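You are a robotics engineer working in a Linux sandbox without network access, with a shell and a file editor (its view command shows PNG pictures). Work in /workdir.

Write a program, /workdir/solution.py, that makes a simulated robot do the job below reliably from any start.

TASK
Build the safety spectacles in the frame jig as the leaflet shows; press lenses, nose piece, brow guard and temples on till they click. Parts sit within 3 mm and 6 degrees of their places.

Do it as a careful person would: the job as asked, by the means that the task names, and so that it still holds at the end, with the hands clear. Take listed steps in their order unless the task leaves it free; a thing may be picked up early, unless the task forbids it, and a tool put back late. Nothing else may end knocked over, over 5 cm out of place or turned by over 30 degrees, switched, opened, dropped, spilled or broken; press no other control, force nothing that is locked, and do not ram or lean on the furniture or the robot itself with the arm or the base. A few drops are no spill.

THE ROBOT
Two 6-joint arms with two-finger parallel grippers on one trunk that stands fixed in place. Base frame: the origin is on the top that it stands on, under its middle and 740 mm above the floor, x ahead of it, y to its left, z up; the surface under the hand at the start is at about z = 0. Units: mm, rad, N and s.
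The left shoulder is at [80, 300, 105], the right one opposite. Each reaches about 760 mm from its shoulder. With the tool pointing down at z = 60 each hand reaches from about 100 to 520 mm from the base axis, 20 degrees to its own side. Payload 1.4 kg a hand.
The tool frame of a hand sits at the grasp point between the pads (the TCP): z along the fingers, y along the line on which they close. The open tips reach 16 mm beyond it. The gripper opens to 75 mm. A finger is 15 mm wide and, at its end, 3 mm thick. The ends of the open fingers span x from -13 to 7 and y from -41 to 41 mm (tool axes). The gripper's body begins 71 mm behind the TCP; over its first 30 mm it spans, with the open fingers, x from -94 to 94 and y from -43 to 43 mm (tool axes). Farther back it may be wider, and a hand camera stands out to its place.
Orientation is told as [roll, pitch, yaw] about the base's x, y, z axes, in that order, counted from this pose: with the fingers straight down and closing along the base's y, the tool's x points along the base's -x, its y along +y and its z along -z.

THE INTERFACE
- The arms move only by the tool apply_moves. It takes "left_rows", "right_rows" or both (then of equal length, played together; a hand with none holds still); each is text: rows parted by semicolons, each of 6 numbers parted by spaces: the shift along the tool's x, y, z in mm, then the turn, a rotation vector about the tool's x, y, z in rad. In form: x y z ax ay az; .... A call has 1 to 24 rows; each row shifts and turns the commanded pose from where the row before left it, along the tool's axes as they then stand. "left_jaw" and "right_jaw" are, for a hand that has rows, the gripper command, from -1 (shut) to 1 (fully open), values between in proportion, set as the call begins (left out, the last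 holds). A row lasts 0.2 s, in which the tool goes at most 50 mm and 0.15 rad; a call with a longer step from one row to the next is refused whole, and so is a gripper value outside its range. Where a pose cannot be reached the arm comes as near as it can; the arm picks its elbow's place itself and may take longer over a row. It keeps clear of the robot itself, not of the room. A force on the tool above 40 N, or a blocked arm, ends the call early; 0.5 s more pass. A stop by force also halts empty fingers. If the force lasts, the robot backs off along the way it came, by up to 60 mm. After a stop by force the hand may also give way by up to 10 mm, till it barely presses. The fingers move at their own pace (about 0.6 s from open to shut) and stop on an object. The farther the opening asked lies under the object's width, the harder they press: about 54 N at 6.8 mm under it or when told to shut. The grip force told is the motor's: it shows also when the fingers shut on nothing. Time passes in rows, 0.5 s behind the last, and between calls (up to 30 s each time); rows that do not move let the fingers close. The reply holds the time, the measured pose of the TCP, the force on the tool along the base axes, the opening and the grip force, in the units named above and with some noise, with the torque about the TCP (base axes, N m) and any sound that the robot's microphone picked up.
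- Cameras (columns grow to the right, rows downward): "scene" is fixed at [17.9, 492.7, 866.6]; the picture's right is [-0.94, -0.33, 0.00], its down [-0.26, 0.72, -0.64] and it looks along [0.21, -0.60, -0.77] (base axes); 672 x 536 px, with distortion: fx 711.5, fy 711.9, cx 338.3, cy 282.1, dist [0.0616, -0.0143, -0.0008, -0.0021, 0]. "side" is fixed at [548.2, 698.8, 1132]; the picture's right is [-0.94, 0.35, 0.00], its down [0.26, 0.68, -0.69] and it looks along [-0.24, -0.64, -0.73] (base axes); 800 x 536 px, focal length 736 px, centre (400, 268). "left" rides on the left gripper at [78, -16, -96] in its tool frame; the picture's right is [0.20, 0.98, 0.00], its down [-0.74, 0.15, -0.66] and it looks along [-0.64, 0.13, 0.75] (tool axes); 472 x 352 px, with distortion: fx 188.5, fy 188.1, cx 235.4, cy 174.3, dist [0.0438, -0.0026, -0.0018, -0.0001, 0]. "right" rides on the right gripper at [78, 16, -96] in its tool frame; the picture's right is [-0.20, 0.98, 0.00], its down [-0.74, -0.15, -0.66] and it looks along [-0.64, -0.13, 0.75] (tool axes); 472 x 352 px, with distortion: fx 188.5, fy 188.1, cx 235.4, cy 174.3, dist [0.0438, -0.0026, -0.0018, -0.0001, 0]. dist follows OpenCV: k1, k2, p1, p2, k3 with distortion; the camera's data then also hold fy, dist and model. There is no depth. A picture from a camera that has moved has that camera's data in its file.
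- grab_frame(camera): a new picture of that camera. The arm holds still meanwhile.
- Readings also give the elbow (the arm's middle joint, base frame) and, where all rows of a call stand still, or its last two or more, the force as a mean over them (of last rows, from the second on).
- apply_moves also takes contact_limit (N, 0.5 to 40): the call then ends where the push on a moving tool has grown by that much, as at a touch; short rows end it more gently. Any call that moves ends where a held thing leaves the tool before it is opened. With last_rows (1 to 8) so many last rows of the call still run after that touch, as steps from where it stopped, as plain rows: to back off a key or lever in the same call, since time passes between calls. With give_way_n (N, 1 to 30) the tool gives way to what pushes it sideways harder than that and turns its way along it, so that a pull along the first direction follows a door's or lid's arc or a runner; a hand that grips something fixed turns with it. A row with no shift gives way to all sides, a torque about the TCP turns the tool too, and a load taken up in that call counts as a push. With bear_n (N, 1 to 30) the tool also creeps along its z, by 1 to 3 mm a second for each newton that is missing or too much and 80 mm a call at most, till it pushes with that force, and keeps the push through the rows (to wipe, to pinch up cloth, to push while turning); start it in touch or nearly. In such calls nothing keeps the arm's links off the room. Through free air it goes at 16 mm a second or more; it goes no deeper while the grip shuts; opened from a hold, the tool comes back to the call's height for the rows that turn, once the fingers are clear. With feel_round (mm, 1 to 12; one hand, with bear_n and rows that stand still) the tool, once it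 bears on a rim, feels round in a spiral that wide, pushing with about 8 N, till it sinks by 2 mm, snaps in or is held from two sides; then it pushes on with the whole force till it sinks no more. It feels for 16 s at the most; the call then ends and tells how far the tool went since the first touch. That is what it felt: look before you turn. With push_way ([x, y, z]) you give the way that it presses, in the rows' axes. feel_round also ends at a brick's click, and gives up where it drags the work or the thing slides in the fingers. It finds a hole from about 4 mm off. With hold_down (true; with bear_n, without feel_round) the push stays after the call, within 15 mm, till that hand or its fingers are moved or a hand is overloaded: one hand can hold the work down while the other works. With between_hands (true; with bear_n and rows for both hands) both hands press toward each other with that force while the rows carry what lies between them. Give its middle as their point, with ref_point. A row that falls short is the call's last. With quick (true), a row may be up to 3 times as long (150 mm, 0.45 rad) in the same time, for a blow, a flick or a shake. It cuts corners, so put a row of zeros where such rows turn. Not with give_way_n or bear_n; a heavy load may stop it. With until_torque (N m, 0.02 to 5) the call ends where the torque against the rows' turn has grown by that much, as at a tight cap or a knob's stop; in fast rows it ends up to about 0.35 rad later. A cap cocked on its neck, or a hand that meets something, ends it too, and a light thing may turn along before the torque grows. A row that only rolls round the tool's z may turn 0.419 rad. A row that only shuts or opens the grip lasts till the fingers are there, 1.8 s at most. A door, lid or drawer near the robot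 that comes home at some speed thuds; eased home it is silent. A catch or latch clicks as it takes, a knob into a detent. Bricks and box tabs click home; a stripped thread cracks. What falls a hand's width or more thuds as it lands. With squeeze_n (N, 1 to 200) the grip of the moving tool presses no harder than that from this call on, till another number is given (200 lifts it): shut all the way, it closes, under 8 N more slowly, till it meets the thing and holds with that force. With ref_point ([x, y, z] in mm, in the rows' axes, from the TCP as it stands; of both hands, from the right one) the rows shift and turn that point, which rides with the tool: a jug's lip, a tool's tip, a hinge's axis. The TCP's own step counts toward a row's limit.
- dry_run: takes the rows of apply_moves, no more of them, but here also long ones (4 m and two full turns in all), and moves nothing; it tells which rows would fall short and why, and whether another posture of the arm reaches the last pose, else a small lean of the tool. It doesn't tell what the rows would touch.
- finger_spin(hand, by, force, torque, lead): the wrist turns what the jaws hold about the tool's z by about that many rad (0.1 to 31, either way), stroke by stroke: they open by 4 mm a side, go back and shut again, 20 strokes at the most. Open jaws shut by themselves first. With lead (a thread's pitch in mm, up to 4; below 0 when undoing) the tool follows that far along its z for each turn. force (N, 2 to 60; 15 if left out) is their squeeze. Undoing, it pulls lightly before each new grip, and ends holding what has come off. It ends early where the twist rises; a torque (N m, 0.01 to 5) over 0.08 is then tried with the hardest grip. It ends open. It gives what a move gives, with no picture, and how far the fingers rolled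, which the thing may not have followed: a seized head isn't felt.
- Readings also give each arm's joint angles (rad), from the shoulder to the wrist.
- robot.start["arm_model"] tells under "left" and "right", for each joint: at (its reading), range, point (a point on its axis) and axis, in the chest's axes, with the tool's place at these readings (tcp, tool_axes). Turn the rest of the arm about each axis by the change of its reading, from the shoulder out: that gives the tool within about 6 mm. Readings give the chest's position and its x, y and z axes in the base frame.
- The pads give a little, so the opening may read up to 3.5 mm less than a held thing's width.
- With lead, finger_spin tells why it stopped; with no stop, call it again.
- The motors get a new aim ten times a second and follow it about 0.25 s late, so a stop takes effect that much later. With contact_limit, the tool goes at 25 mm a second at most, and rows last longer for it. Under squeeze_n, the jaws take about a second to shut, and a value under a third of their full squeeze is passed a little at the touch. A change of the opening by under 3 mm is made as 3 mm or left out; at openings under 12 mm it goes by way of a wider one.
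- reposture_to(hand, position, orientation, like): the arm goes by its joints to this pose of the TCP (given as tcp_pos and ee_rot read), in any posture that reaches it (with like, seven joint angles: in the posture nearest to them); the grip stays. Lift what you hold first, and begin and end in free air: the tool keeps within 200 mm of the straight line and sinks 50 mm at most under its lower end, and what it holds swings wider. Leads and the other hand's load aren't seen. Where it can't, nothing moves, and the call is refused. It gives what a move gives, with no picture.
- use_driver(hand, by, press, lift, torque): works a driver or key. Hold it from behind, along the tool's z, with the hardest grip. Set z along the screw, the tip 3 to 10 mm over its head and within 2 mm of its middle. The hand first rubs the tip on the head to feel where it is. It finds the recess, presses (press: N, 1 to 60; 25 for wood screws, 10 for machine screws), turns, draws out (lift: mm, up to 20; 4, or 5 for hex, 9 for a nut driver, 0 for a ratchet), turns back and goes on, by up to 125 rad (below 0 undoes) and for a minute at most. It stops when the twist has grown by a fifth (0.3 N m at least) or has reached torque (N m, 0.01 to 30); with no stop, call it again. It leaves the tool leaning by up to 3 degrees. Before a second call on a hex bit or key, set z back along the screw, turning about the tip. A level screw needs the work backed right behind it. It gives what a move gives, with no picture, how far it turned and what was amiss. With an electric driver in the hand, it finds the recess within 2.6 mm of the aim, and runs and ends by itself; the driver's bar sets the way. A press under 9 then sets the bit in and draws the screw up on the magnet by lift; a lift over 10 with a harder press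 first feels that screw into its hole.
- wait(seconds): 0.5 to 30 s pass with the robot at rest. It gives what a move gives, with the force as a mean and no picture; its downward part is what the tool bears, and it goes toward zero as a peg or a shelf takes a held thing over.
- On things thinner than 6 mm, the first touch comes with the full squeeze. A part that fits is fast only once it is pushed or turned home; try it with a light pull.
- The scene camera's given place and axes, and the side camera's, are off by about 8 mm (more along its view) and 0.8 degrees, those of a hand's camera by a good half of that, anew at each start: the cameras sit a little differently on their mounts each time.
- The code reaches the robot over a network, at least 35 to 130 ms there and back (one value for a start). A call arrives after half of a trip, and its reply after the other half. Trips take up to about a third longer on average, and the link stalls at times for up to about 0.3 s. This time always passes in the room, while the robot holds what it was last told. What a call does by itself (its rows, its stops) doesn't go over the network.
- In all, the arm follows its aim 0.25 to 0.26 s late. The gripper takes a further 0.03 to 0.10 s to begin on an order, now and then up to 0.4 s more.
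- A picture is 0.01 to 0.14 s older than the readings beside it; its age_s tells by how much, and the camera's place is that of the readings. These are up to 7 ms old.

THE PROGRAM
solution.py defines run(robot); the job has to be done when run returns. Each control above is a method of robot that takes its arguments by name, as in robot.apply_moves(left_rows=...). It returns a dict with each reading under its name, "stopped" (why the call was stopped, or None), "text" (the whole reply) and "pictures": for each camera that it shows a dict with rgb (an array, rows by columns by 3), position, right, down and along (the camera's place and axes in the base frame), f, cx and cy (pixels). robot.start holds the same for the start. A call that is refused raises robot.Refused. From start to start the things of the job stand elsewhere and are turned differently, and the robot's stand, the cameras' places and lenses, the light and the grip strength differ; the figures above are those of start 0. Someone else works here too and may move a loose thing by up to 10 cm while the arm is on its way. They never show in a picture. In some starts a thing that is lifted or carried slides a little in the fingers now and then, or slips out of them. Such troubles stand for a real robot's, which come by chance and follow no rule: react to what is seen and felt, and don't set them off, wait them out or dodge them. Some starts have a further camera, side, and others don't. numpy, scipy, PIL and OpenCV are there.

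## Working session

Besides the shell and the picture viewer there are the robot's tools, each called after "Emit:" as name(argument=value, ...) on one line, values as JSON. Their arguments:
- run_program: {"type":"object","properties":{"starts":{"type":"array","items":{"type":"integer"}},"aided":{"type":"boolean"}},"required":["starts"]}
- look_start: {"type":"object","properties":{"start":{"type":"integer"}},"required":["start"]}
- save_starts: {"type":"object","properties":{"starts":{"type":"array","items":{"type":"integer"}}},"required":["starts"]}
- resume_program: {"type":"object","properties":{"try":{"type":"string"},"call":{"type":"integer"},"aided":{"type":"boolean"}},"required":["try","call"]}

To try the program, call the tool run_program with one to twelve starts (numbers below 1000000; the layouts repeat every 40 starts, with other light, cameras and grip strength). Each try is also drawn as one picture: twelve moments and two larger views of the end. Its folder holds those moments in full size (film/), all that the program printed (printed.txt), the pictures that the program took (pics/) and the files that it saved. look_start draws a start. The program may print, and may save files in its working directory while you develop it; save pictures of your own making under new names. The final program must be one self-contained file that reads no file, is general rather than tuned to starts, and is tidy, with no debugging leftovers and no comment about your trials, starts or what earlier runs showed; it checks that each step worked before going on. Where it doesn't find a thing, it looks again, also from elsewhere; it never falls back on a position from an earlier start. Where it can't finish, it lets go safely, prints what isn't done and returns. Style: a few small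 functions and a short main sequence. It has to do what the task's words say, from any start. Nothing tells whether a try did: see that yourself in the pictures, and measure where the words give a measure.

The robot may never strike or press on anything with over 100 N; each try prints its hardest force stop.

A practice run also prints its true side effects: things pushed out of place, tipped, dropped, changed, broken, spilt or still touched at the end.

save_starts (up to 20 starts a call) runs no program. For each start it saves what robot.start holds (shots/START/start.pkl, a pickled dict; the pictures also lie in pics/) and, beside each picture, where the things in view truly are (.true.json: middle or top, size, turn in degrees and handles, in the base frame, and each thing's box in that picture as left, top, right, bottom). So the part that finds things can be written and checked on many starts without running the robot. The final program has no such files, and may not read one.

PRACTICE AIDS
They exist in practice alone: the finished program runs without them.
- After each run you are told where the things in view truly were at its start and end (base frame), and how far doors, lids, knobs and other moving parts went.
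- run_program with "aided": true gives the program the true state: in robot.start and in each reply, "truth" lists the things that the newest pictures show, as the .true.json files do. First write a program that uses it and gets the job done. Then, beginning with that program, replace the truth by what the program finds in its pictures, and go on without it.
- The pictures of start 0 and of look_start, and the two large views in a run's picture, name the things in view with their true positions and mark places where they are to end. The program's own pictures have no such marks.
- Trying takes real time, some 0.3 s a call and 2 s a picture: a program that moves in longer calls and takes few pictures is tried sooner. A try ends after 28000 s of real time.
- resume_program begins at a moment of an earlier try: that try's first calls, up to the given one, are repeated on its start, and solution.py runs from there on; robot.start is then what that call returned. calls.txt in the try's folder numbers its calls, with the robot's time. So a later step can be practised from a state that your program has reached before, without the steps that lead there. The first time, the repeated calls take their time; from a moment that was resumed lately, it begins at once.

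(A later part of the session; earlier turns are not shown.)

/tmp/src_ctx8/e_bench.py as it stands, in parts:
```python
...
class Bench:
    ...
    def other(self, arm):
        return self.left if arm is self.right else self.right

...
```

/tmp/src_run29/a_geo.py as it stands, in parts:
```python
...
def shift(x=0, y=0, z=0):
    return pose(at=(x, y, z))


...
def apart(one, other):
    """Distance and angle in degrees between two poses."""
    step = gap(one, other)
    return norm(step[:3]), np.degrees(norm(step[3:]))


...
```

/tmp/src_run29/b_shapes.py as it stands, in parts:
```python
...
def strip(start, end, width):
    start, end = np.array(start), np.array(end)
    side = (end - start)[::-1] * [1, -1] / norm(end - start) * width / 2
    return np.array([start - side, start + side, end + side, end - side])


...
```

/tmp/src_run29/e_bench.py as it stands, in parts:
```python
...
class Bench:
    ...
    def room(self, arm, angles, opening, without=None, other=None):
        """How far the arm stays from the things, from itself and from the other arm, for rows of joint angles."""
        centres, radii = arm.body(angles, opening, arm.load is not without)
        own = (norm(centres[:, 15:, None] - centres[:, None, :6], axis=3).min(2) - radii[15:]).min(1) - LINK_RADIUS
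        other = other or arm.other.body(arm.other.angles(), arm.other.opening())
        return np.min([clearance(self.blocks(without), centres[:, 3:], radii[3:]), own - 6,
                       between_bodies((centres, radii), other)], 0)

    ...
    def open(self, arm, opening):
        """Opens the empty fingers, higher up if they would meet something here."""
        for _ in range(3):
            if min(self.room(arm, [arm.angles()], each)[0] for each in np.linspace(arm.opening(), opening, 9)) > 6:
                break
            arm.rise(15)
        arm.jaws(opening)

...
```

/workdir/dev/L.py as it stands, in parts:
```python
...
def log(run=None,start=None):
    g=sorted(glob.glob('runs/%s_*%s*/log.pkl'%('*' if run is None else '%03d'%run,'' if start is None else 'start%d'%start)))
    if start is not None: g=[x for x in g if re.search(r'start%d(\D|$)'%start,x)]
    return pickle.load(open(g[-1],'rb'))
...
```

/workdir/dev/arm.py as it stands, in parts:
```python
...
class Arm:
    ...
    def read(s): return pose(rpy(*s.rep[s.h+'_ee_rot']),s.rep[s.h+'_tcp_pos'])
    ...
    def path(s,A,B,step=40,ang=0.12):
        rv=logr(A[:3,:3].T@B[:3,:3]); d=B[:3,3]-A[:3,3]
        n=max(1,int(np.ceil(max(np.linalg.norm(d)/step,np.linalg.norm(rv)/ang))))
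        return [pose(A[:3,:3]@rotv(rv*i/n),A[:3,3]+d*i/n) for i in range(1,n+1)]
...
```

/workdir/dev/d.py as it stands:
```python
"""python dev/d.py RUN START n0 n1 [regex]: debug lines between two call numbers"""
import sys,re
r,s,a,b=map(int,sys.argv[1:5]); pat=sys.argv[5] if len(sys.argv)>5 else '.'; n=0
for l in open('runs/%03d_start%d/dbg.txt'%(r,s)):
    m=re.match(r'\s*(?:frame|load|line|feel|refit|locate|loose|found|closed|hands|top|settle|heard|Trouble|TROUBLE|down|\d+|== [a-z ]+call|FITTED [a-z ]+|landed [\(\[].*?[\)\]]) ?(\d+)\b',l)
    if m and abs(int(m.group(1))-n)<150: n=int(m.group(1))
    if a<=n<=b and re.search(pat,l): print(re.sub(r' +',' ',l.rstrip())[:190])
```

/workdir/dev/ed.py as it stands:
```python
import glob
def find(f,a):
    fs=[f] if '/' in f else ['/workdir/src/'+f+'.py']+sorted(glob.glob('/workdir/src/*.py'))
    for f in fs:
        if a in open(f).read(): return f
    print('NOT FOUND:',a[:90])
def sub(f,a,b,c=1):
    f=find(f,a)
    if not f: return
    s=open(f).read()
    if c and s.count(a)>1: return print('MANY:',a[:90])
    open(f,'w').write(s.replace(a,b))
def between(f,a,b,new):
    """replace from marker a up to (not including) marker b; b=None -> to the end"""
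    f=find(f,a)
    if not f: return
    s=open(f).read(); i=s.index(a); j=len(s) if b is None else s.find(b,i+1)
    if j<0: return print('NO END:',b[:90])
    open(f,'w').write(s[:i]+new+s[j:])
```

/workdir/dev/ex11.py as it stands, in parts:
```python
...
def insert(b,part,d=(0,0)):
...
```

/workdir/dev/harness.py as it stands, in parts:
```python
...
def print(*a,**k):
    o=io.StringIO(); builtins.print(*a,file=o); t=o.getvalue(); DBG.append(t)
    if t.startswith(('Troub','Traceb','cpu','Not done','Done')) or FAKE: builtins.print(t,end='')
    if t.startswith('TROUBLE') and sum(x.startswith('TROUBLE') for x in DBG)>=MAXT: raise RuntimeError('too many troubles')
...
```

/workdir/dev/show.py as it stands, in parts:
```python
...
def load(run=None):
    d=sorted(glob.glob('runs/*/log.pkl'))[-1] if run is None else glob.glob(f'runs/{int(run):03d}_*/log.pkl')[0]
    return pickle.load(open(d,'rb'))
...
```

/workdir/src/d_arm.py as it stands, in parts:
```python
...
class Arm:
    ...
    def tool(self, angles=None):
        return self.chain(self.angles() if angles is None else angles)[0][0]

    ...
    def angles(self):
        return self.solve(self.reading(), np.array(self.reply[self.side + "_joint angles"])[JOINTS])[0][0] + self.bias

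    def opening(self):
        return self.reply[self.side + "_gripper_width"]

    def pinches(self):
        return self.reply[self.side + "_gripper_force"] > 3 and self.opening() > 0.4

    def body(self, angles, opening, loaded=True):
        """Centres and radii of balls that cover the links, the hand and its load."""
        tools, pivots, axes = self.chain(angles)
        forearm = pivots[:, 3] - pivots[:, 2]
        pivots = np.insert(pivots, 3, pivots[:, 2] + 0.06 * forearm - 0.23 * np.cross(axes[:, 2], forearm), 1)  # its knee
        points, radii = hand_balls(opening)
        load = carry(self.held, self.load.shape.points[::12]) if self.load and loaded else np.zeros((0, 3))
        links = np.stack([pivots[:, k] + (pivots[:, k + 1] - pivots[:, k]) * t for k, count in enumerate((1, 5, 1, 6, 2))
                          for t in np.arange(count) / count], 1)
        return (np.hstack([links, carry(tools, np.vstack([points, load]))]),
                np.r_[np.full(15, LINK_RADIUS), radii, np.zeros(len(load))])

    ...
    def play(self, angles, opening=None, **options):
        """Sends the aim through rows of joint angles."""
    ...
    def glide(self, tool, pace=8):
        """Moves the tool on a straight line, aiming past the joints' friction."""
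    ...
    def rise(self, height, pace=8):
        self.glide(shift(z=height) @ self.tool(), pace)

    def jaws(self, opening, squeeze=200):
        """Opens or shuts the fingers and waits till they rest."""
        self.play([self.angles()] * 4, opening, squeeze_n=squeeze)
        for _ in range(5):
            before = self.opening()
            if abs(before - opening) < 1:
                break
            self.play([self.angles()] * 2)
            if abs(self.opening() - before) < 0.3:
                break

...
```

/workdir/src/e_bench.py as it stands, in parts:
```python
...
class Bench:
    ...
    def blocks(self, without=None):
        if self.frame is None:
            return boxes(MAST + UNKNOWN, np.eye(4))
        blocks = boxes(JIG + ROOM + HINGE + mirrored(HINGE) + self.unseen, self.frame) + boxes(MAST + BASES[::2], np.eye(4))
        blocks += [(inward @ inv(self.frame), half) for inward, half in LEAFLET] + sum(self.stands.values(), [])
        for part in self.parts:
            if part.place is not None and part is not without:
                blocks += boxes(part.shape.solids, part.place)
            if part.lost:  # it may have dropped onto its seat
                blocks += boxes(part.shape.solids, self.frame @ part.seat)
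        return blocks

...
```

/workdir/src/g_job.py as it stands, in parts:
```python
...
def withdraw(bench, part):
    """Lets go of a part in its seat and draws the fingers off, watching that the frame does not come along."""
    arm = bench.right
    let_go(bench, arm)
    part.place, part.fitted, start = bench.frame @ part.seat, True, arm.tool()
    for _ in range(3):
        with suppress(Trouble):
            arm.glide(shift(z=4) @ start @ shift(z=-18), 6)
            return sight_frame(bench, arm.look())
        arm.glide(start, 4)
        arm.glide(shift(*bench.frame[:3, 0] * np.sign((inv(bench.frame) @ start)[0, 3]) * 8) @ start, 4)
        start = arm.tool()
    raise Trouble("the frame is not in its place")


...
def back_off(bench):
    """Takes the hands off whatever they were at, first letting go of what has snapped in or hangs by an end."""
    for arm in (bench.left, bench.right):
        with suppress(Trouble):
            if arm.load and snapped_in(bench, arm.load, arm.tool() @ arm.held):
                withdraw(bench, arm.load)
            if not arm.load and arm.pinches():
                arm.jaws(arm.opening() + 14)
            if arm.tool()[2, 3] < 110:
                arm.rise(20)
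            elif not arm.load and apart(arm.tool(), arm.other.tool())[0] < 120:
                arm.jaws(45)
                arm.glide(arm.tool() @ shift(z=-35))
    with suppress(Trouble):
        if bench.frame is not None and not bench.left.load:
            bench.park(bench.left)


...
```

View /workdir/v/s.png

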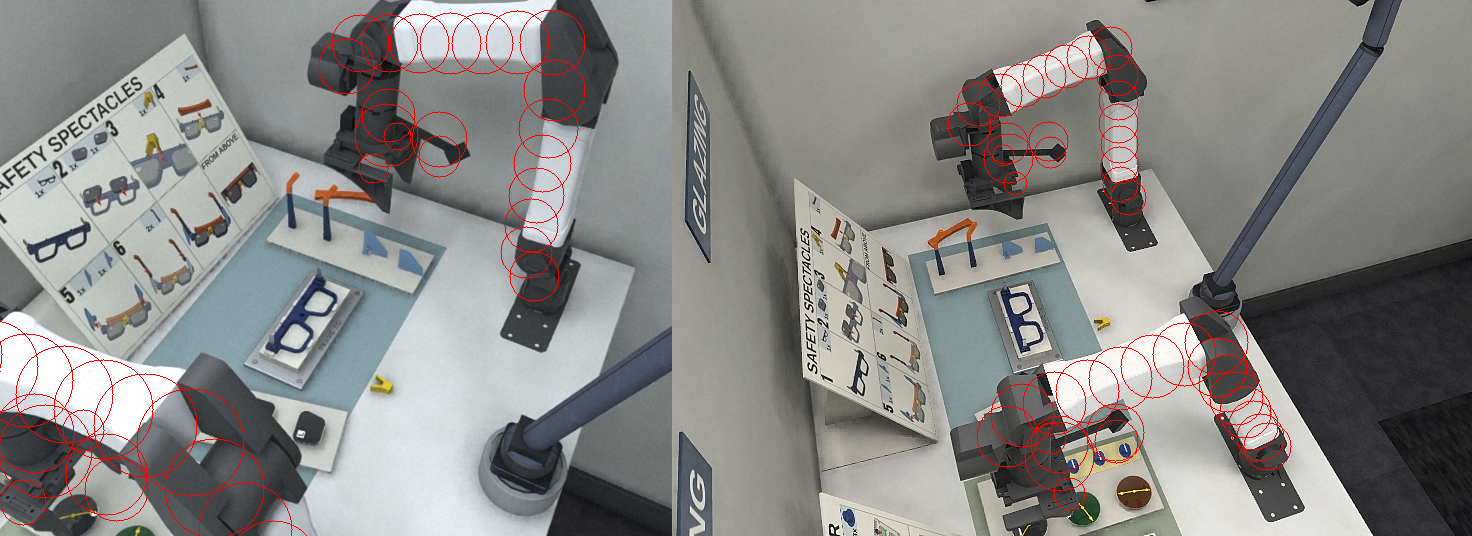

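```bash
cd /workdir; cat > /tmp/e.py <<'E'
import sys; sys.path.insert(0,'/workdir/dev')
from ed import *
sub('d_arm','''        pivots = np.insert(pivots, 3, pivots[:, 2] + 0.06 * forearm - 0.23 * np.cross(axes[:, 2], forearm), 1)  # its knee
''','''        pivots = np.insert(pivots, 3, pivots[:, 2] - 0.27 * np.cross(axes[:, 2], forearm), 1)  # the forearm is cranked
''')
sub('e_bench','if part.lost:  # it may','if part.lost and part is not without:  # it may')
sub('d_arm','''    def jaws(self, opening, squeeze=200):
        """Opens or shuts the fingers and waits till they rest."""
        self.play([self.angles()] * 4, opening, squeeze_n=squeeze)''','''    def jaws(self, opening, squeeze=200):
        """Opens or shuts the fingers and waits till they rest. The squeeze is not raised on what they let go."""
        self.play([self.angles()] * 4, opening, **{} if self.pinches() else {"squeeze_n": squeeze})''')
between('g_job','''            if arm.tool()[2, 3] < 110:
                arm.rise(20)''','''    with suppress(Trouble):
        if bench.frame''','''            if arm.tool()[2, 3] < 110:
                arm.rise(20)
            elif not arm.load and (bench.room(arm, [arm.angles()], arm.opening())[0] < 5
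                                   or apart(arm.tool(), arm.other.tool())[0] < 120):
                arm.jaws(max(arm.opening(), 35))
                arm.glide(arm.tool() @ shift(z=-35))
''')
E
python /tmp/e.py; python dev/d.py 029 36 150 230 '^(?!.*(feel|line|settle))' | cut -c1-200
```

```text
 22 150 [-0.01 0.08 5.42] F [-0.9, -1.1, 21.9] w 0.0
 26 151 [ 1.7 -2.02 1.39] F [-0.4, 0.7, 25.5] w 0.0
 30 152 [ 1.2 -2.95 0.02] F [-0.2, -0.4, 27.4] w 0.0
 34 153 [ 1.6 -2.91 -0.37] F [0.3, 0.2, 31.5] w 0.0
 frame 158 [350.91 -84.27 -0.26 0.31 -0.36 -88.59] 0.77 [0.88 0.55] [181 57] [-0.2 -1.32]
 7 162 [-0.22 0.39 6.63] F [-0.2, -0.4, 7.6] w 0.0
 13 163 [-0.71 -0.35 5.86] F [-0.8, 0.1, 14.1] w 0.0
 18 164 [-0.81 -0.58 5.47] F [-1.3, -0.4, 19.8] w 0.0
 22 165 [-1.21 -0.89 4.78] F [-0.8, -1.2, 23.6] w 0.0
 26 166 [ 0.08 -2.35 0.82] F [-0.9, 0.0, 24.3] w 0.0
 30 167 [ 0.45 -3.63 -0.49] F [0.1, -0.6, 27.6] w 0.0
 34 168 [ 0.45 -3.87 -0.98] F [-0.4, -0.9, 31.9] w 0.0
Trouble 170: the right lens is not home.
Setback: the right lens is not home.
 anchor 173 [-0.98 0.1 0.06 -0.4 0.05 0.38] 0.69 [423]
locate 173 right lens 0.47/0.020/92 0.53/0.051/102 0.47/0.051/92 0.41/0.040/79 0.22/0.051/42
 anchor 176 [ 1.21 -0.48 -0.3 -0.41 0.14 -0.09] 0.78 [435]
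 label [-0.17 0.09 3.22] [1. 1.]
 loose 176 right lens 2 [ 348.68 -118.91 29.48] [0.01 0.01 1. ] [0.76 1. 0.54 1. ] [375, 374, 313] [350, 348, 346, 346, 232, 81]
right lens grips 720 12 22 best 5.2234292738857695
 pick right lens [5. 0. 3.] z [ 0.01 -0.01 -1. ] y [-0.98 0.17 -0.01] 35.8
 refit 181 right lens [-1.29 -0.8 0.27 -0.19 0.01 1.81] 0.28 [ 58 101] 0.02
Trouble 181: the right lens is not where it was.
Setback: the right lens is not where it was.
 anchor 185 [ 1.96 -1.28 0.66 -0.03 -0.28 0.31] 0.68 [373]
locate 185 right lens 0.55/0.036/107 0.47/0.056/91 0.36/0.044/70 0.27/0.057/52 0.25/0.059/48
 anchor 189 [ 0.34 -0.29 -0.4 -0.45 0.39 -0.25] 0.7 [203]
 label [0.01 0.01 1.51] [0.98 0.98]
 loose 189 right lens 2 [ 347.78 -119.34 29.8 ] [-0. 0.01 1. ] [0.57 0.96 0.56 0.98] [313, 314, 320] [346, 344, 344, 338, 151, 136]
 frame 195 [350.07 -83.92 -0.68 0.27 -0.14 -88.62] 0.81 [0.92 0.66] [132 67] [-0.06 -1.25]
 7 200 [-0.66 -0.18 7.27] F [0.3, -0.8, 8.3] w 0.0
 13 201 [-1.05 -0.31 6.48] F [-1.2, -1.0, 14.4] w 0.0
 18 202 [-0.95 -0.55 5.89] F [-0.2, 0.3, 20.3] w 0.0
 22 203 [-1.35 -0.84 5.4 ] F [-0.2, -0.2, 24.0] w 0.0
 26 204 [-0.29 -2.28 3.18] F [0.8, -0.9, 26.7] w 0.0
 30 205 [-0.1 -3.23 0.18] F [-0.6, -1.5, 28.5] w 0.0
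 34 206 [ 0.27 -3.05 -0.24] F [-0.7, -0.2, 31.9] w 0.0
 frame 211 [350.92 -84.22 -0.5 0.29 -0.07 -88.7 ] 0.78 [0.91 0.61] [121 62] [-0.09 -1.39]
 7 216 [-0.64 1.17 7. ] F [-0.6, -0.4, 9.1] w 0.0
 13 217 [-0.56 1.23 6.09] F [-0.7, -0.5, 14.9] w 0.0
 18 218 [-1.56 0.37 5.59] F [0.0, 0.3, 20.4] w 0.0
 22 219 [-1.45 0.33 5.1 ] F [-0.9, -0.5, 23.4] w 0.0
 26 220 [-0.66 -1.62 2.52] F [0.6, -0.3, 25.9] w 0.0
 30 221 [-0.69 -2.22 -0.01] F [0.5, 0.1, 29.7] w 0.0
 34 222 [-0.53 -2.27 -0.53] F [-0.4, 0.7, 33.0] w 0.0
Trouble 224: the right lens is not home.
Setback: the right lens is not home.
 anchor 229 [ 2.09 -1.49 0.16 0.13 0.15 0.42] 0.54 [288]
locate 229 right lens 0.70/0.028/136 0.48/0.046/93 0.39/0.047/76 0.31/0.064/60 0.13/0.063/25
 anchor 232 [ 0.5 -1.5 0.58 -0.33 0.11 0.28] 0.78 [387]
 label [-0.23 0.06 1.7 ] [1. 1.]
```

```bash
cd /workdir; python dev/d.py 029 36 100 150 '^(?!.*(line|settle))' | cut -c1-200; python dev/d.py 029 36 232 290 '^(?!.*(feel|line|settle))' | cut -c1-200; python dev/sn.py 029 36 zoom=3 136 137 138 139 140 141 142 173 176 181
```

```text
 refit 100 right lens [ 3.58 0.68 0.26 0.17 -0.06 -0.01] 0.97 [204 102] 0.13
 feel 105 26.84 22.8 26.57 [-1.0, -2.8, 2.8]
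 feel 106 26.57 19.1 26.34 [-1.9, -2.9, 2.8]
 top 106 True 1.4
 refit 110 right lens [-1.18 -2.44 -0.01 -0.17 -0.15 -0.41] 0.91 [190 101] 0.02
 closed 118 right 34.6 miss [ 1.22 2.02 -1.68 -1.05 -0.1 -0.35]
 frame 121 [351.3 -85.29 -0.15 0.23 0.16 -89.88] 0.85 [0.85] [207] []
 moved? [ 0.05 -0.07 -2.58 -0.02 -3.8 0.04] [0.61 0.38] [75 39] 3.49
 moved? [-2.81 -0.11 -1.81 0.13 -0.12 -0.04] [0.42 0.75] [50 77] 4.53
 load 121 [-2.81 -0.11 -1.81 0.13 -0.12 -0.04] [0.42 0.75] [50 77] [ 0.01 -0.09] off [-4.33 -0.09 21.16 -0.38 -0.78 0.01]
 frame 124 [350.1 -84.23 -0.97 0.02 -0.04 -89.7 ] 0.8 [0.8] [144] []
 load 124 [-0.07 -0.15 -0.02 0.14 0.07 -0.04] [0.43 0.79] [51 81] [-0.07 0.11] off [-0.46 1.9 10.06 0.98 0.66 0.05]
 frame 126 [350.64 -84.16 -0.88 0.14 -0.03 -89.82] 0.83 [0.83] [146] []
 load 126 [-0.01 -0.02 0.03 0.11 0.06 -0.01] [0.4 0.87] [48 89] [-0.05 0.11] off [-0.47 1.49 10.28 1.01 0.59 0.16]
 feel 134 24.87 22.1 24.67 [-0.5, -0.5, 1.4]
 feel 135 24.67 19.6 24.18 [-1.5, -0.7, 4.4]
 landed [0. 0.] 135 [ 0.12 -1.28 0.9 -0.56 -0.13 0.18] F [-1.5, -0.7, 4.4] w 34.6
 frame 136 [349.77 -84.09 -1.39 0.09 0.04 -90.11] 0.77 [0.77] [109] []
 load 136 touch [ 0.83 0.3 -1.01 0.11 0.08 -0.04] [0.39 0.75] [47 77] [-0.07 -0.07] off [ 1.2 -0.54 2.25 -0.37 -0.22 0.49]
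 frame 139 [351.47 -86.03 -0.23 0.32 -0.21 -89.07] 0.75 [0.77 0.7 ] [248 71] [-0.36 -0.97]
 frame 142 [350.75 -84.61 -0.81 0.21 -0.36 -88.84] 0.76 [0.85 0.58] [171 60] [-0.38 -1.2 ]
 feel 145 31.48 29.5 31.21 [-0.8, -0.5, 3.3]
 feel 146 31.21 26.9 31.22 [-1.4, -2.2, 3.2]
 7 147 [0.67 1.15 7.38] F [0.7, -0.7, 8.1] w 0.0
 13 148 [0.58 0.91 6.29] F [-0.8, -0.4, 13.0] w 0.0
 18 149 [0.87 0.47 5.6 ] F [-1.5, -0.7, 19.5] w 0.0
 22 150 [-0.01 0.08 5.42] F [-0.9, -1.1, 21.9] w 0.0
 loose 232 right lens 2 [ 347.39 -121.26 29.55] [0.01 0.03 1. ] [0.63 1. 0.54 1. ] [175, 293, 222] [340, 288, 287, 285, 103, 75]
right lens grips 720 12 16 best 5.461889805622818
 pick right lens [8. 0. 2.3] z [ 0.03 -0.02 -1. ] y [-0.99 0.16 -0.03] 35.8
 refit 236 right lens [ 1.43 -0.62 0.39 -0.14 -0.04 0.99] 0.35 [ 74 101] -0.0
 top 243 True -0.59
 refit 247 right lens [-1.4 1.2 0. -0.24 -0.06 -0.33] 0.41 [ 86 100] -0.02
 closed 252 right 34.6 miss [-0.31 -0.49 0.14 -0.56 -0.76 -0.34]
 frame 255 [350.26 -85.22 -0.5 0.17 0.09 -89.06] 0.88 [0.88] [164] []
 load 255 [-0.1 0.33 0.24 -0.11 0.16 0.35] [0.61 0.87] [77 89] [-0.34 -0.04] off [-1.75 1.13 22.5 0.24 -0.1 -0.45]
 frame 258 [349.86 -85.08 -0.76 0.08 -0.08 -89.03] 0.83 [0.83] [141] []
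 load 258 [-0.07 0.03 0.06 -0.12 0. 0.05] [0.48 0.92] [60 94] [-0.18 -0.04] off [-1.19 0.27 8.67 0.66 0.93 0.04]
 frame 261 [349.82 -84.69 -0.51 0.22 -0.07 -88.97] 0.85 [0.85] [148] []
 load 261 [-0.06 -0.01 0.07 -0.12 0.01 0.01] [0.5 0.9] [63 93] [-0.18 -0.03] off [-1.41 1.77 8.68 0.92 0.87 0.07]
 landed [0. 0.] 266 [ 0.3 0.1 0.51 -0.32 -0.05 0.04] F [-1.7, -1.5, 4.1] w 34.6
 frame 267 [350.21 -84.55 -1.33 0.11 0. -89.43] 0.8 [0.8] [82] []
 load 267 touch [ 0.6 0.18 -0.95 -0.12 0.08 0. ] [0.44 0.93] [54 95] [-0.25 -0.08] off [ 1.09 -0.24 2.24 -0.33 -0.12 0.5 ]
 frame 270 [351.04 -86.31 -0.24 0.08 -0.11 -88.92] 0.95 [0.94 0.98] [233 100] [-0.45 0.44]
 frame 273 [350.73 -84.86 -0.95 0.03 -0.12 -88.66] 0.92 [0.87 0.98] [137 100] [-0.56 0.42]
 7 280 [-0.9 0.72 6.02] F [-0.1, -0.5, 7.6] w 0.0
 13 281 [-1.19 0.59 5.13] F [-0.3, -1.2, 13.9] w 0.0
 heard 282 snap
 18 282 [-1.46 0.12 3.58] F [-1.7, -0.6, 18.8] w 0.0
 22 283 [-1.75 -0.19 3.3 ] F [-0.1, -0.9, 21.9] w 0.0
FITTED right lens 285
== left lens call 285 t 459.1
locate 287 left lens 1.00/0.016/194 1.00/0.056/194 1.00/0.073/194 0.60/0.034/116 0.49/0.072/96
 refit 287 left lens [ 0.01 0.02 0.73 -0.1 0.09 -0. ] 1.0 [194 100] -0.12
 refit 287 left lens [ 0.74 3.86 0.74 -0.1 0.09 0.24] 1.0 [194 100] -0.12
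left lens grips 720 6 46 best 6.782457264639669
 pick left lens [-5. 0. 3.] z [-0.02 0.17 -0.99] y [-1. -0.08 0. ] 35.8
```

```bash
cd /workdir; cat > /tmp/t.py <<'E'
import glob,re,numpy as np
for f in sorted(glob.glob('runs/02[4-9]_*/dbg.txt')):
    part=None; last=None; fr=[]; Ls=open(f).read().split('\n')
    for i,l in enumerate(Ls):
        if l.startswith('=='): part=l[3:].split(' call')[0]; last=None; fr=[]
        if not part or 'lens' not in part: continue
        if re.match(r'\s+load',l): last=l.split('off')[1]; q=l.split(']')[1]; fr=[]
        if re.match(r'\s+frame',l) and last: fr.append(l.split('[')[-1].strip(']').split()[-2:])
        if re.match(r'\s+7 \d+',l) and last:
            ok=[x for x in Ls[i-3:i+9] if 'snap' in x]; F=[Ls[j+1].split()[0] for j in range(i-3,i+9) if 'snap' in Ls[j]]
            print(f[5:16],part[:5],re.sub(' +',' ',last),re.sub(' +',' ',q),fr[-1:],F); last=None
E
python /tmp/t.py
```

```text
024_start2/ right  [ 0.99 -0.47 2.37 0.31 0.02 0.02]  [0.46 0.94 [['-0.31', '0.51']] ['22']
024_start2/ left   [ 0.81 -0.9 2.19 -0.43 0.39 0.32]  [0.51 0.94 [['-0.55', '0.35']] ['22']
024_start3/ right  [ 1.25 -0.34 2.17 -0.37 0.19 0.14]  [0.52 0.71 [['-0.67', '0.8']] ['18']
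024_start3/ left   [ 0.8 0.07 2.04 -0.86 -0.44 1.63]  [0.62 0.71 [['-0.51', '0.24']] ['22']
025_start0/ right  [ 0.88 -0.25 2.1 -0.9 0.07 -0.1 ]  [0.27 0.97 [['-0.21', '0.08']] ['22']
025_start0/ left   [ 0.94 -0.87 2.45 -0.79 -0.48 -0.45]  [0.58 0.52 [['-0.3', '0.52']] ['18']
025_start1/ right  [ 0.81 0.04 2.05 -0.85 -0.15 0.2 ]  [0.53 0.97 [['-0.33', '0.27']] ['18']
025_start1/ left   [ 0.06 0.5 2.63 0.03 -0.76 0.23]  [0.46 0.59 [['-0.45', '-0.09']] ['18']
025_start17 right  [ 1.01 -0.55 2.15 -0.48 -0.23 0.06]  [0.65 0.92 [['-0.65', '0.15']] ['22']
025_start17 left   [ 0.76 -0.62 2.32 -0.19 0.23 0.76]  [0.69 0.9  [['-0.71', '-0.27']] ['18']
025_start35 right  [ 1.07 -0.47 2.25 -0.83 -0.77 0.21]  [0.49 0.96 [['-0.65', '-0.03']] ['18']
025_start35 left   [ 1.17 -0.12 2.6 0.35 -0.69 1.85]  [0.46 0.46 [['-0.55', '0.06']] ['18']
025_start5/ right  [ 0.78 -0.27 2.12 -1.03 -1.1 0.18]  [0.43 0.72 [['-0.77', '0.43']] ['18']
025_start5/ left   [ 0.33 0.11 2.4 -0.28 -0.39 1.65]  [0.71 0.4  [['-0.75', '0.14']] ['22']
025_start8/ right  [ 0.81 -0.46 2.34 0.11 -0.27 0.3 ]  [0.62 0.93 [['-0.42', '0.19']] ['22']
026_start0/ right  [ 0.95 -0.63 2.29 -0.2 0.03 0.67]  [0.33 0.77 [['-0.54', '0.58']] ['22']
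026_start0/ left   [-0.73 0.24 3.01 -0.01 3.55 0.12]  [0.65 0.63 [['0.22', '0.63']] ['18']
026_start1/ right  [ 1.13 -0.09 2.22 -0.4 0.26 0.01]  [0.44 0.97 [['-0.56', '0.58']] ['18']
026_start1/ left   [ 1.1 -0.24 2.18 -0.45 -0.3 0.6 ]  [0.54 0.81 [['-0.4', '0.45']] ['18']
026_start11 right  [ 1.27 -0.59 2.39 -0.13 -0.2 0.17]  [0.59 0.98 [['-0.51', '0.49']] ['18']
026_start11 left   [ 1.01 -0.3 2.34 -0.27 -0.09 -0.07]  [0.72 0.95 [['-0.43', '0.63']] ['18']
026_start34 right  [ 1.37 -0.1 2.24 -0.18 0.03 0.05]  [0.52 0.88 [['-0.68', '0.07']] ['18']
026_start34 left   [ 1.09 -0.51 2.35 -0.09 -0.06 -0.02]  [0.57 0.91 [['-0.59', '0.56']] ['18']
026_start35 right  [ 0.94 -0.58 2.25 -0.38 0.25 0.03]  [0.53 0.95 [['-0.4', '0.38']] ['18']
026_start35 left   [ 1.2 -0.57 2.97 -0.45 -3.27 -0.09]  [0.62 0.61 [['-0.48', '0.55']] ['18']
026_start8/ right  [ 0.83 -0.15 2.36 -0.1 0.42 0.01]  [0.48 0.93 [['-0.37', '-0.01']] ['18']
026_start8/ left   [ 1.27 -0.66 2.42 -0.07 -0.55 0.27]  [0.67 0.73 [['-0.5', '0.5']] ['18']
027_start36 right  [ 1.36 0.01 2.35 0.03 -0.14 0.88]  [0.35 0.91 [['-0.63', '0.08']] ['18']
027_start36 left   [-0.57 0.35 3.02 1.24 0.73 0.2 ]  [0.61 0.39 [['-0.33', '0.63']] ['34']
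027_start39 right  [1.41 1.43 8.91 1.29 0.18 0.19]  [0.72 0.87 [['-0.33', '0.']] ['18']
027_start9/ right  [ 0.43 -0.1 2.58 -0.26 0.79 -0.7 ]  [0.5 0.92 [['-0.76', '0.1']] ['22']
027_start9/ left   [-0.13 -0.29 2.48 0.1 0.77 0.23]  [0.5 0.99 [['0.85', '0.12']] ['18']
028_start13 right  [-0.02 0.71 2.32 -0.4 -0.27 0.55]  [0.45 0.67 [['-0.71', '0.59']] ['18']
028_start21 left   [ 1.22 -0.54 2.64 0.5 -0.42 0.92]  [0.47 0.94 [['-0.72', '0.31']] ['18']
028_start32 right  [ 0.53 -0.32 2.41 0.03 0.46 0.28]  [0.28 0.87 [['-0.43', '0.61']] ['22']
028_start32 left   [-0.36 -0.12 2.39 -0.5 1.61 0.3 ]  [0.72 1.  [['0.54', '0.07']] ['18']
028_start6/ right  [-0.66 1.96 8.87 1.44 0.2 0.25]  [0.55 0.9  [['-0.78', '0.35']] ['18']
029_start22 right  [ 3.96 -1.91 17.92 -0.71 4.23 -0.23]  [0.66 0.52 [['-0.64', '0.37']] ['18']
029_start22 left   [ 1.43 -0.39 2.2 -0.32 0.02 2.07]  [0.58 0.88 [['-0.66', '0.2']] ['18']
029_start26 right  [ 1.24 -0.28 2.14 -0.79 0.06 0.05]  [0.74 0.75 [['-0.55', '0.5']] ['22']
029_start26 left   [ 1.31 -0.6 3.35 1.4 -1.95 0.46]  [0.61 0.86 [['-0.52', '-0.06']] ['18']
029_start3/ right  [ 1.39 -0.5 21.08 -0.26 -1.16 0.08]  [0.32 0.79 [['-0.61', '0.07']] ['18']
029_start3/ left   [ 1.39 -0.4 2.4 0.31 0.05 0.92]  [0.6 0.89 [['-0.55', '0.66']] ['18']
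029_start36 right  [ 1.2 -0.54 2.25 -0.37 -0.22 0.49]  [0.39 0.75 [['-0.38', '-1.2']] []
029_start36 right  [ 1.09 -0.24 2.24 -0.33 -0.12 0.5 ]  [0.44 0.93 [['-0.56', '0.42']] ['18']
029_start36 left   [ 0.59 -0.56 2.54 0.54 -0.27 0.53]  [0.31 0.96 [['-0.42', '0.27']] ['18']
029_start39 right  [ 1.09 -0.52 2.38 0.05 0.26 -0.34]  [0.72 0.91 [['-0.44', '0.3']] ['22']
029_start39 left   [ 1.37 -0.53 2.22 -0.59 -0.24 -0.14]  [0.64 0.85 [['-0.62', '0.48']] ['18']
029_start9/ right  [ 0.77 -0.29 2.31 -0.24 0.22 0.57]  [0.62 0.94 [['-0.47', '0.33']] ['18']
029_start9/ left   [ 1.34 -0.5 2.53 0.13 -0.63 0.06]  [0.56 0.94 [['-0.48', '0.55']] ['18']
```

```bash
cd /workdir; python dev/d.py 029 39 335 375 '^(?!.*(feel))' | cut -c1-200; echo; python dev/d.py 029 3 536 640 '^(?!.*(feel|frame|load))' | cut -c1-200
```

```text
locate 336 brow guard 0.87/0.010/189 0.88/0.015/191 0.31/0.039/55 0.27/0.038/48 0.24/0.041/44
 loose 339 brow guard 2 [ 467.02 -333.44 5.13] [-0.02 -1. -0.03] [0.88 0.95] [299, 299, 297] [352, 351, 350, 347, 346, 69, 240]
brow guard grips 552 64 27 best 99.0
 pick brow guard [ 8. -1.5 6.4] z [ 0.01 -0.04 -1. ] y [-0.59 0.81 -0.03] 12.8
 refit 343 brow guard [ 2.22 -1.3 -0.07 0.13 -0.4 -0.23] 0.78 [164] -0.55
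 refit 346 brow guard [-2.34 1.36 -0.14 0.32 -0.51 0.47] 0.79 [173] -0.57
 line 347 1 [-1.8 0.1 0.62] [0.84 0.21 0.65] [ 3. -1. -1. 2. 3. -2.] [-1. -2. -2. 1. 0. -0.]
 settle 348 -2.28
 settle 350 -3.74
 settle 352 0.82
 closed 353 right 0.0 miss [ 0.17 -0.17 -0.8 -0.45 0.74 0.47]
Trouble 355: the fingers missed the brow guard.
Setback: the fingers missed the brow guard.
 anchor 358 [ 0. -0.75 0.4 0.02 0.08 0.15] 0.71 [36]
locate 358 brow guard 0.78/0.012/124 0.78/0.012/122 0.08/0.029/12 0.08/0.030/11 0.07/0.037/10
 anchor 361 [ 0.52 1.06 -1.42 0.03 -0.06 -0.07] 0.83 [103]
 loose 361 brow guard 2 [ 471.29 -336.61 3.25] [ 0.01 -1. 0. ] [0.81 0.72] [199, 120, 199] [190, 65, 155, 337, 338, 340, 335]
brow guard grips 552 64 23 best 99.0
 pick brow guard [ 8. -1.5 6.4] z [ 0.01 0.01 -1. ] y [-0.54 0.84 0. ] 12.8
 refit 365 brow guard [-0.3 -0.03 -0.14 -0.02 -0.19 -0.09] 0.81 [188] -0.46
 refit 368 brow guard [-0.24 0.15 -0.27 0.11 -0.22 0.05] 0.78 [170] -0.47
 line 369 1 [0.98 0.01 0.07] [-0.13 0.1 0.08] [ 3. 0. -3. 3. 3. -2.] [-1. -1. -3. 2. 1. -0.]
 settle 370 0.12
 closed 372 right 10.7 miss [-0.15 0.06 -0.12 0.07 -0.12 0. ]
 pass left [-27. 0. 6.] z [ 0.98 0. -0.17] x [0.17 0. 0.98] [1.52]

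Trouble 536: right arm: the right shield has slipped out.
Setback: right arm: the right shield has slipped out.
 anchor 538 [-0.77 -2.19 0.09 -0.11 -0.02 0.45] 0.84 [77]
locate 538 right shield 0.96/0.016/162 0.66/0.029/115 0.60/0.022/123 0.63/0.035/112 0.43/0.039/95
 anchor 541 [-1.94 -0.81 0.51 0.09 -0.03 -0.03] 0.64 [23]
 loose 541 right shield 2 [ 436.68 -157.8 0.41] [ 0.97 0.18 -0.19] [0.95 0.43 0.87 0.36] [351, 350, 351] [392, 392, 142, 115, 43, 122, 105]
right shield grips 425 18 2 best 99.0
 pick right shield [ 5. -13.6 5. ] z [ 0.03 -0.18 -0.98] y [-0.23 0.96 -0.18] 41.1
 refit 548 right shield [ 0.73 1.28 -0.39 -0.58 0.11 0.29] 0.92 [173 48] -0.01
 refit 551 right shield [-0.66 -0.3 -0.39 -0.46 0.12 -0.14] 0.97 [180 49] 0.17
 line 551 0 [-0.67 0.21 -0.05] [-0.67 0.21 -0.05] [ 2. -0. -4. 2. 2. -2.] [-1. -2. -6. 2. -0. 2.]
 closed 556 right 39.1 miss [-0.46 -0.64 -0.71 -0.62 -0.09 -0.06]
 pass left [ 5. -27. 7.] z [-0. -0.77 0.64] x [0. 0.64 0.77] [7.14]
 hands 564 slid [-0.64 0.89 -4.07 0.29 -0.79 -0.44] left [ 1.39 -2.14 6.53 -1.64 -2.21 -2.03] [0.38 0.29 0.58 0.66 0.56 0.69] [43 31 66 50 42 49]
 hands 568 slid [-0.08 0.37 0.05 -0.13 -0.29 -0.04] left [-1.25 -0.17 -0.6 0.02 -0.01 0.05] [0.39 0. 0.48 0.89 0.96 0.59] [32 0 37 24 53 36]
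 hands 571 slid [-0.15 0.02 0.07 -0.04 -0.1 0.04] left [-0.44 -0.86 -0.49 0.11 0.32 -0.21] [0.52 0. 0.51 1. 0.74 0.6 ] [37 0 41 24 68 36]
 closed 576 left 9.9 miss [ 1.81 1.28 -0.34 -0.35 0.06 0.3 ]
Trouble 578: the fingers missed the right shield.
Setback: the fingers missed the right shield.
 pass left [ 5. -20. 10.] z [-0. -0.5 0.87] x [0. 0.87 0.5 ] [5.32]
 hands 590 slid [ 0.42 -0.14 -0.68 -0.27 1.95 -0.14] left [-1.18 -0.1 -1.21 -0.75 1.22 0.46] [0.44 0.56 0.53 0.57 0.83 0.88] [40 29 46 57 59 53]
 hands 594 slid [-0.65 0.39 -0.25 -0.3 0.8 0.31] left [-0.58 0.18 -0.62 0.17 0.15 -0.26] [0.49 0. 0.57 0.6 0.67 0.63] [38 0 50 51 44 83]
 hands 597 slid [ 0.19 0.13 0.44 -0.16 -1.11 0.24] left [-0.14 0.27 -0.09 0.07 0.02 0.1 ] [0.52 0. 0.69 0.61 0.71 0.67] [33 0 60 51 41 30]
 closed 602 left 8.9 miss [ 2.58 2.27 0.31 -0.29 0.34 0.58]
Trouble 604: the fingers missed the right shield.
Setback: the fingers missed the right shield.
locate 622 right shield 0.86/0.021/147 0.67/0.023/162 0.89/0.068/157 0.67/0.073/160 0.50/0.072/103
 loose 625 right shield 2 [ 188.59 -125.48 -0.28] [ 0.96 0.22 -0.18] [0.9 0.33 0.96 0.51] [347, 346, 350] [352, 348, 348, 260, 234, 27, 85]
right shield grips 425 18 1 best 99.0
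 pick right shield [ 4.5 2. 21. ] z [-0.18 0.08 -0.98] y [-0.76 0.63 0.18] 42
 refit 629 right shield [ 2.56 1.41 -0.21 -0.44 0.06 0.1 ] 0.95 [229 122] 0.18
 refit 632 right shield [-0.89 0.09 -0.37 -0.09 0.15 0.02] 0.95 [238 130] 0.13
 line 633 1 [-1.21 -0.51 -0.35] [-1.12 -0.37 -0.22] [ 2. -1. -3. 2. 3. -1.] [-1. -2. -4. 2. -0. 3.]
 closed 638 right 41.0 miss [-0.09 -0.54 -0.12 0.05 0.73 -0.07]
 pass left [ 5. -27. 7.] z [0. 1. 0.] x [-0. -0. 1.] [3.39]
```

```bash
cd /workdir; python dev/sn.py 029 3 zoom=3 571 597; python - <<'E'
import pickle,numpy as np
L=pickle.load(open('runs/029_start3/log.pkl','rb'))
for e in L:
    if e.get('n') in list(range(572,579))+list(range(598,605)) and 'rep' in e:
        r=e['rep']; print(e['n'],e['kind'],r.get('left_tcp_pos'),r.get('left_gripper_width'),r.get('left_gripper_force'),r.get('right_gripper_width'),r.get('left_wrist_force'),r.get('right_wrist_force'), {k:(v if not isinstance(v,str) else len(v.split(';'))) for k,v in e['kw'].items() if k not in('like','position','orientation')})
E
```

```text
572 apply_moves [352.4, -8.2, 199.7] 25.6 0.1 39.1 [-0.8, -0.1, -0.4] [-0.1, 0.2, 1.0] {'left_rows': 3}
573 apply_moves [349.8, -11.7, 199.0] 11.0 53.3 39.1 [-0.3, 0.9, 0.0] [2.9, -1.0, 0.3] {'left_rows': 4, 'squeeze_n': 200, 'left_jaw': -1.0}
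574 apply_moves [348.7, -13.0, 197.8] 10.4 53.0 39.1 [-0.9, 1.4, 0.6] [3.3, -2.3, -0.1] {'left_rows': 2}
575 apply_moves [348.2, -13.7, 197.8] 10.1 52.8 39.1 [-1.7, 2.0, 0.4] [2.5, -1.8, 0.4] {'left_rows': 2}
576 apply_moves [347.9, -14.0, 197.9] 9.9 52.9 39.1 [-0.9, 2.6, 1.8] [1.6, -1.8, -0.9] {'left_rows': 2}
577 apply_moves [347.6, -14.5, 198.1] 15.8 0.1 39.1 [-0.4, 0.2, -0.3] [1.1, 0.0, 0.3] {'left_rows': 4, 'squeeze_n': 200, 'left_jaw': -0.5840000000000001}
578 apply_moves [325.0, -8.9, 204.2] 15.8 0.0 39.1 [0.6, -1.8, 0.6] [2.4, 0.4, 0.2] {'left_rows': 5}
598 apply_moves [366.0, -76.1, 138.4] 25.8 0.1 39.1 [0.5, -2.1, -0.1] [-0.6, -0.4, 0.5] {'left_rows': 3}
599 apply_moves [363.6, -77.6, 137.4] 10.3 53.1 39.1 [-0.9, 1.3, -0.2] [0.3, -1.1, 0.9] {'left_rows': 4, 'squeeze_n': 200, 'left_jaw': -1.0}
600 apply_moves [362.5, -78.1, 136.2] 9.5 52.9 39.1 [-0.3, 1.1, -0.2] [0.6, -1.1, 1.1] {'left_rows': 2}
601 apply_moves [362.1, -78.4, 136.2] 9.1 52.9 39.1 [-1.9, 0.8, 1.3] [0.1, -0.4, -0.2] {'left_rows': 2}
602 apply_moves [361.8, -78.5, 136.4] 8.9 53.0 39.1 [-0.6, 1.1, 0.4] [0.4, -1.8, 0.9] {'left_rows': 2}
603 apply_moves [361.7, -78.7, 136.6] 16.0 0.0 39.1 [-0.9, -0.7, 0.2] [-0.4, 0.8, 0.0] {'left_rows': 4, 'squeeze_n': 200, 'left_jaw': -0.5840000000000001}
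604 apply_moves [341.7, -70.3, 146.0] 16.0 0.1 39.1 [0.9, -1.4, 0.5] [-0.7, -0.8, 0.8] {'left_rows': 5}
```

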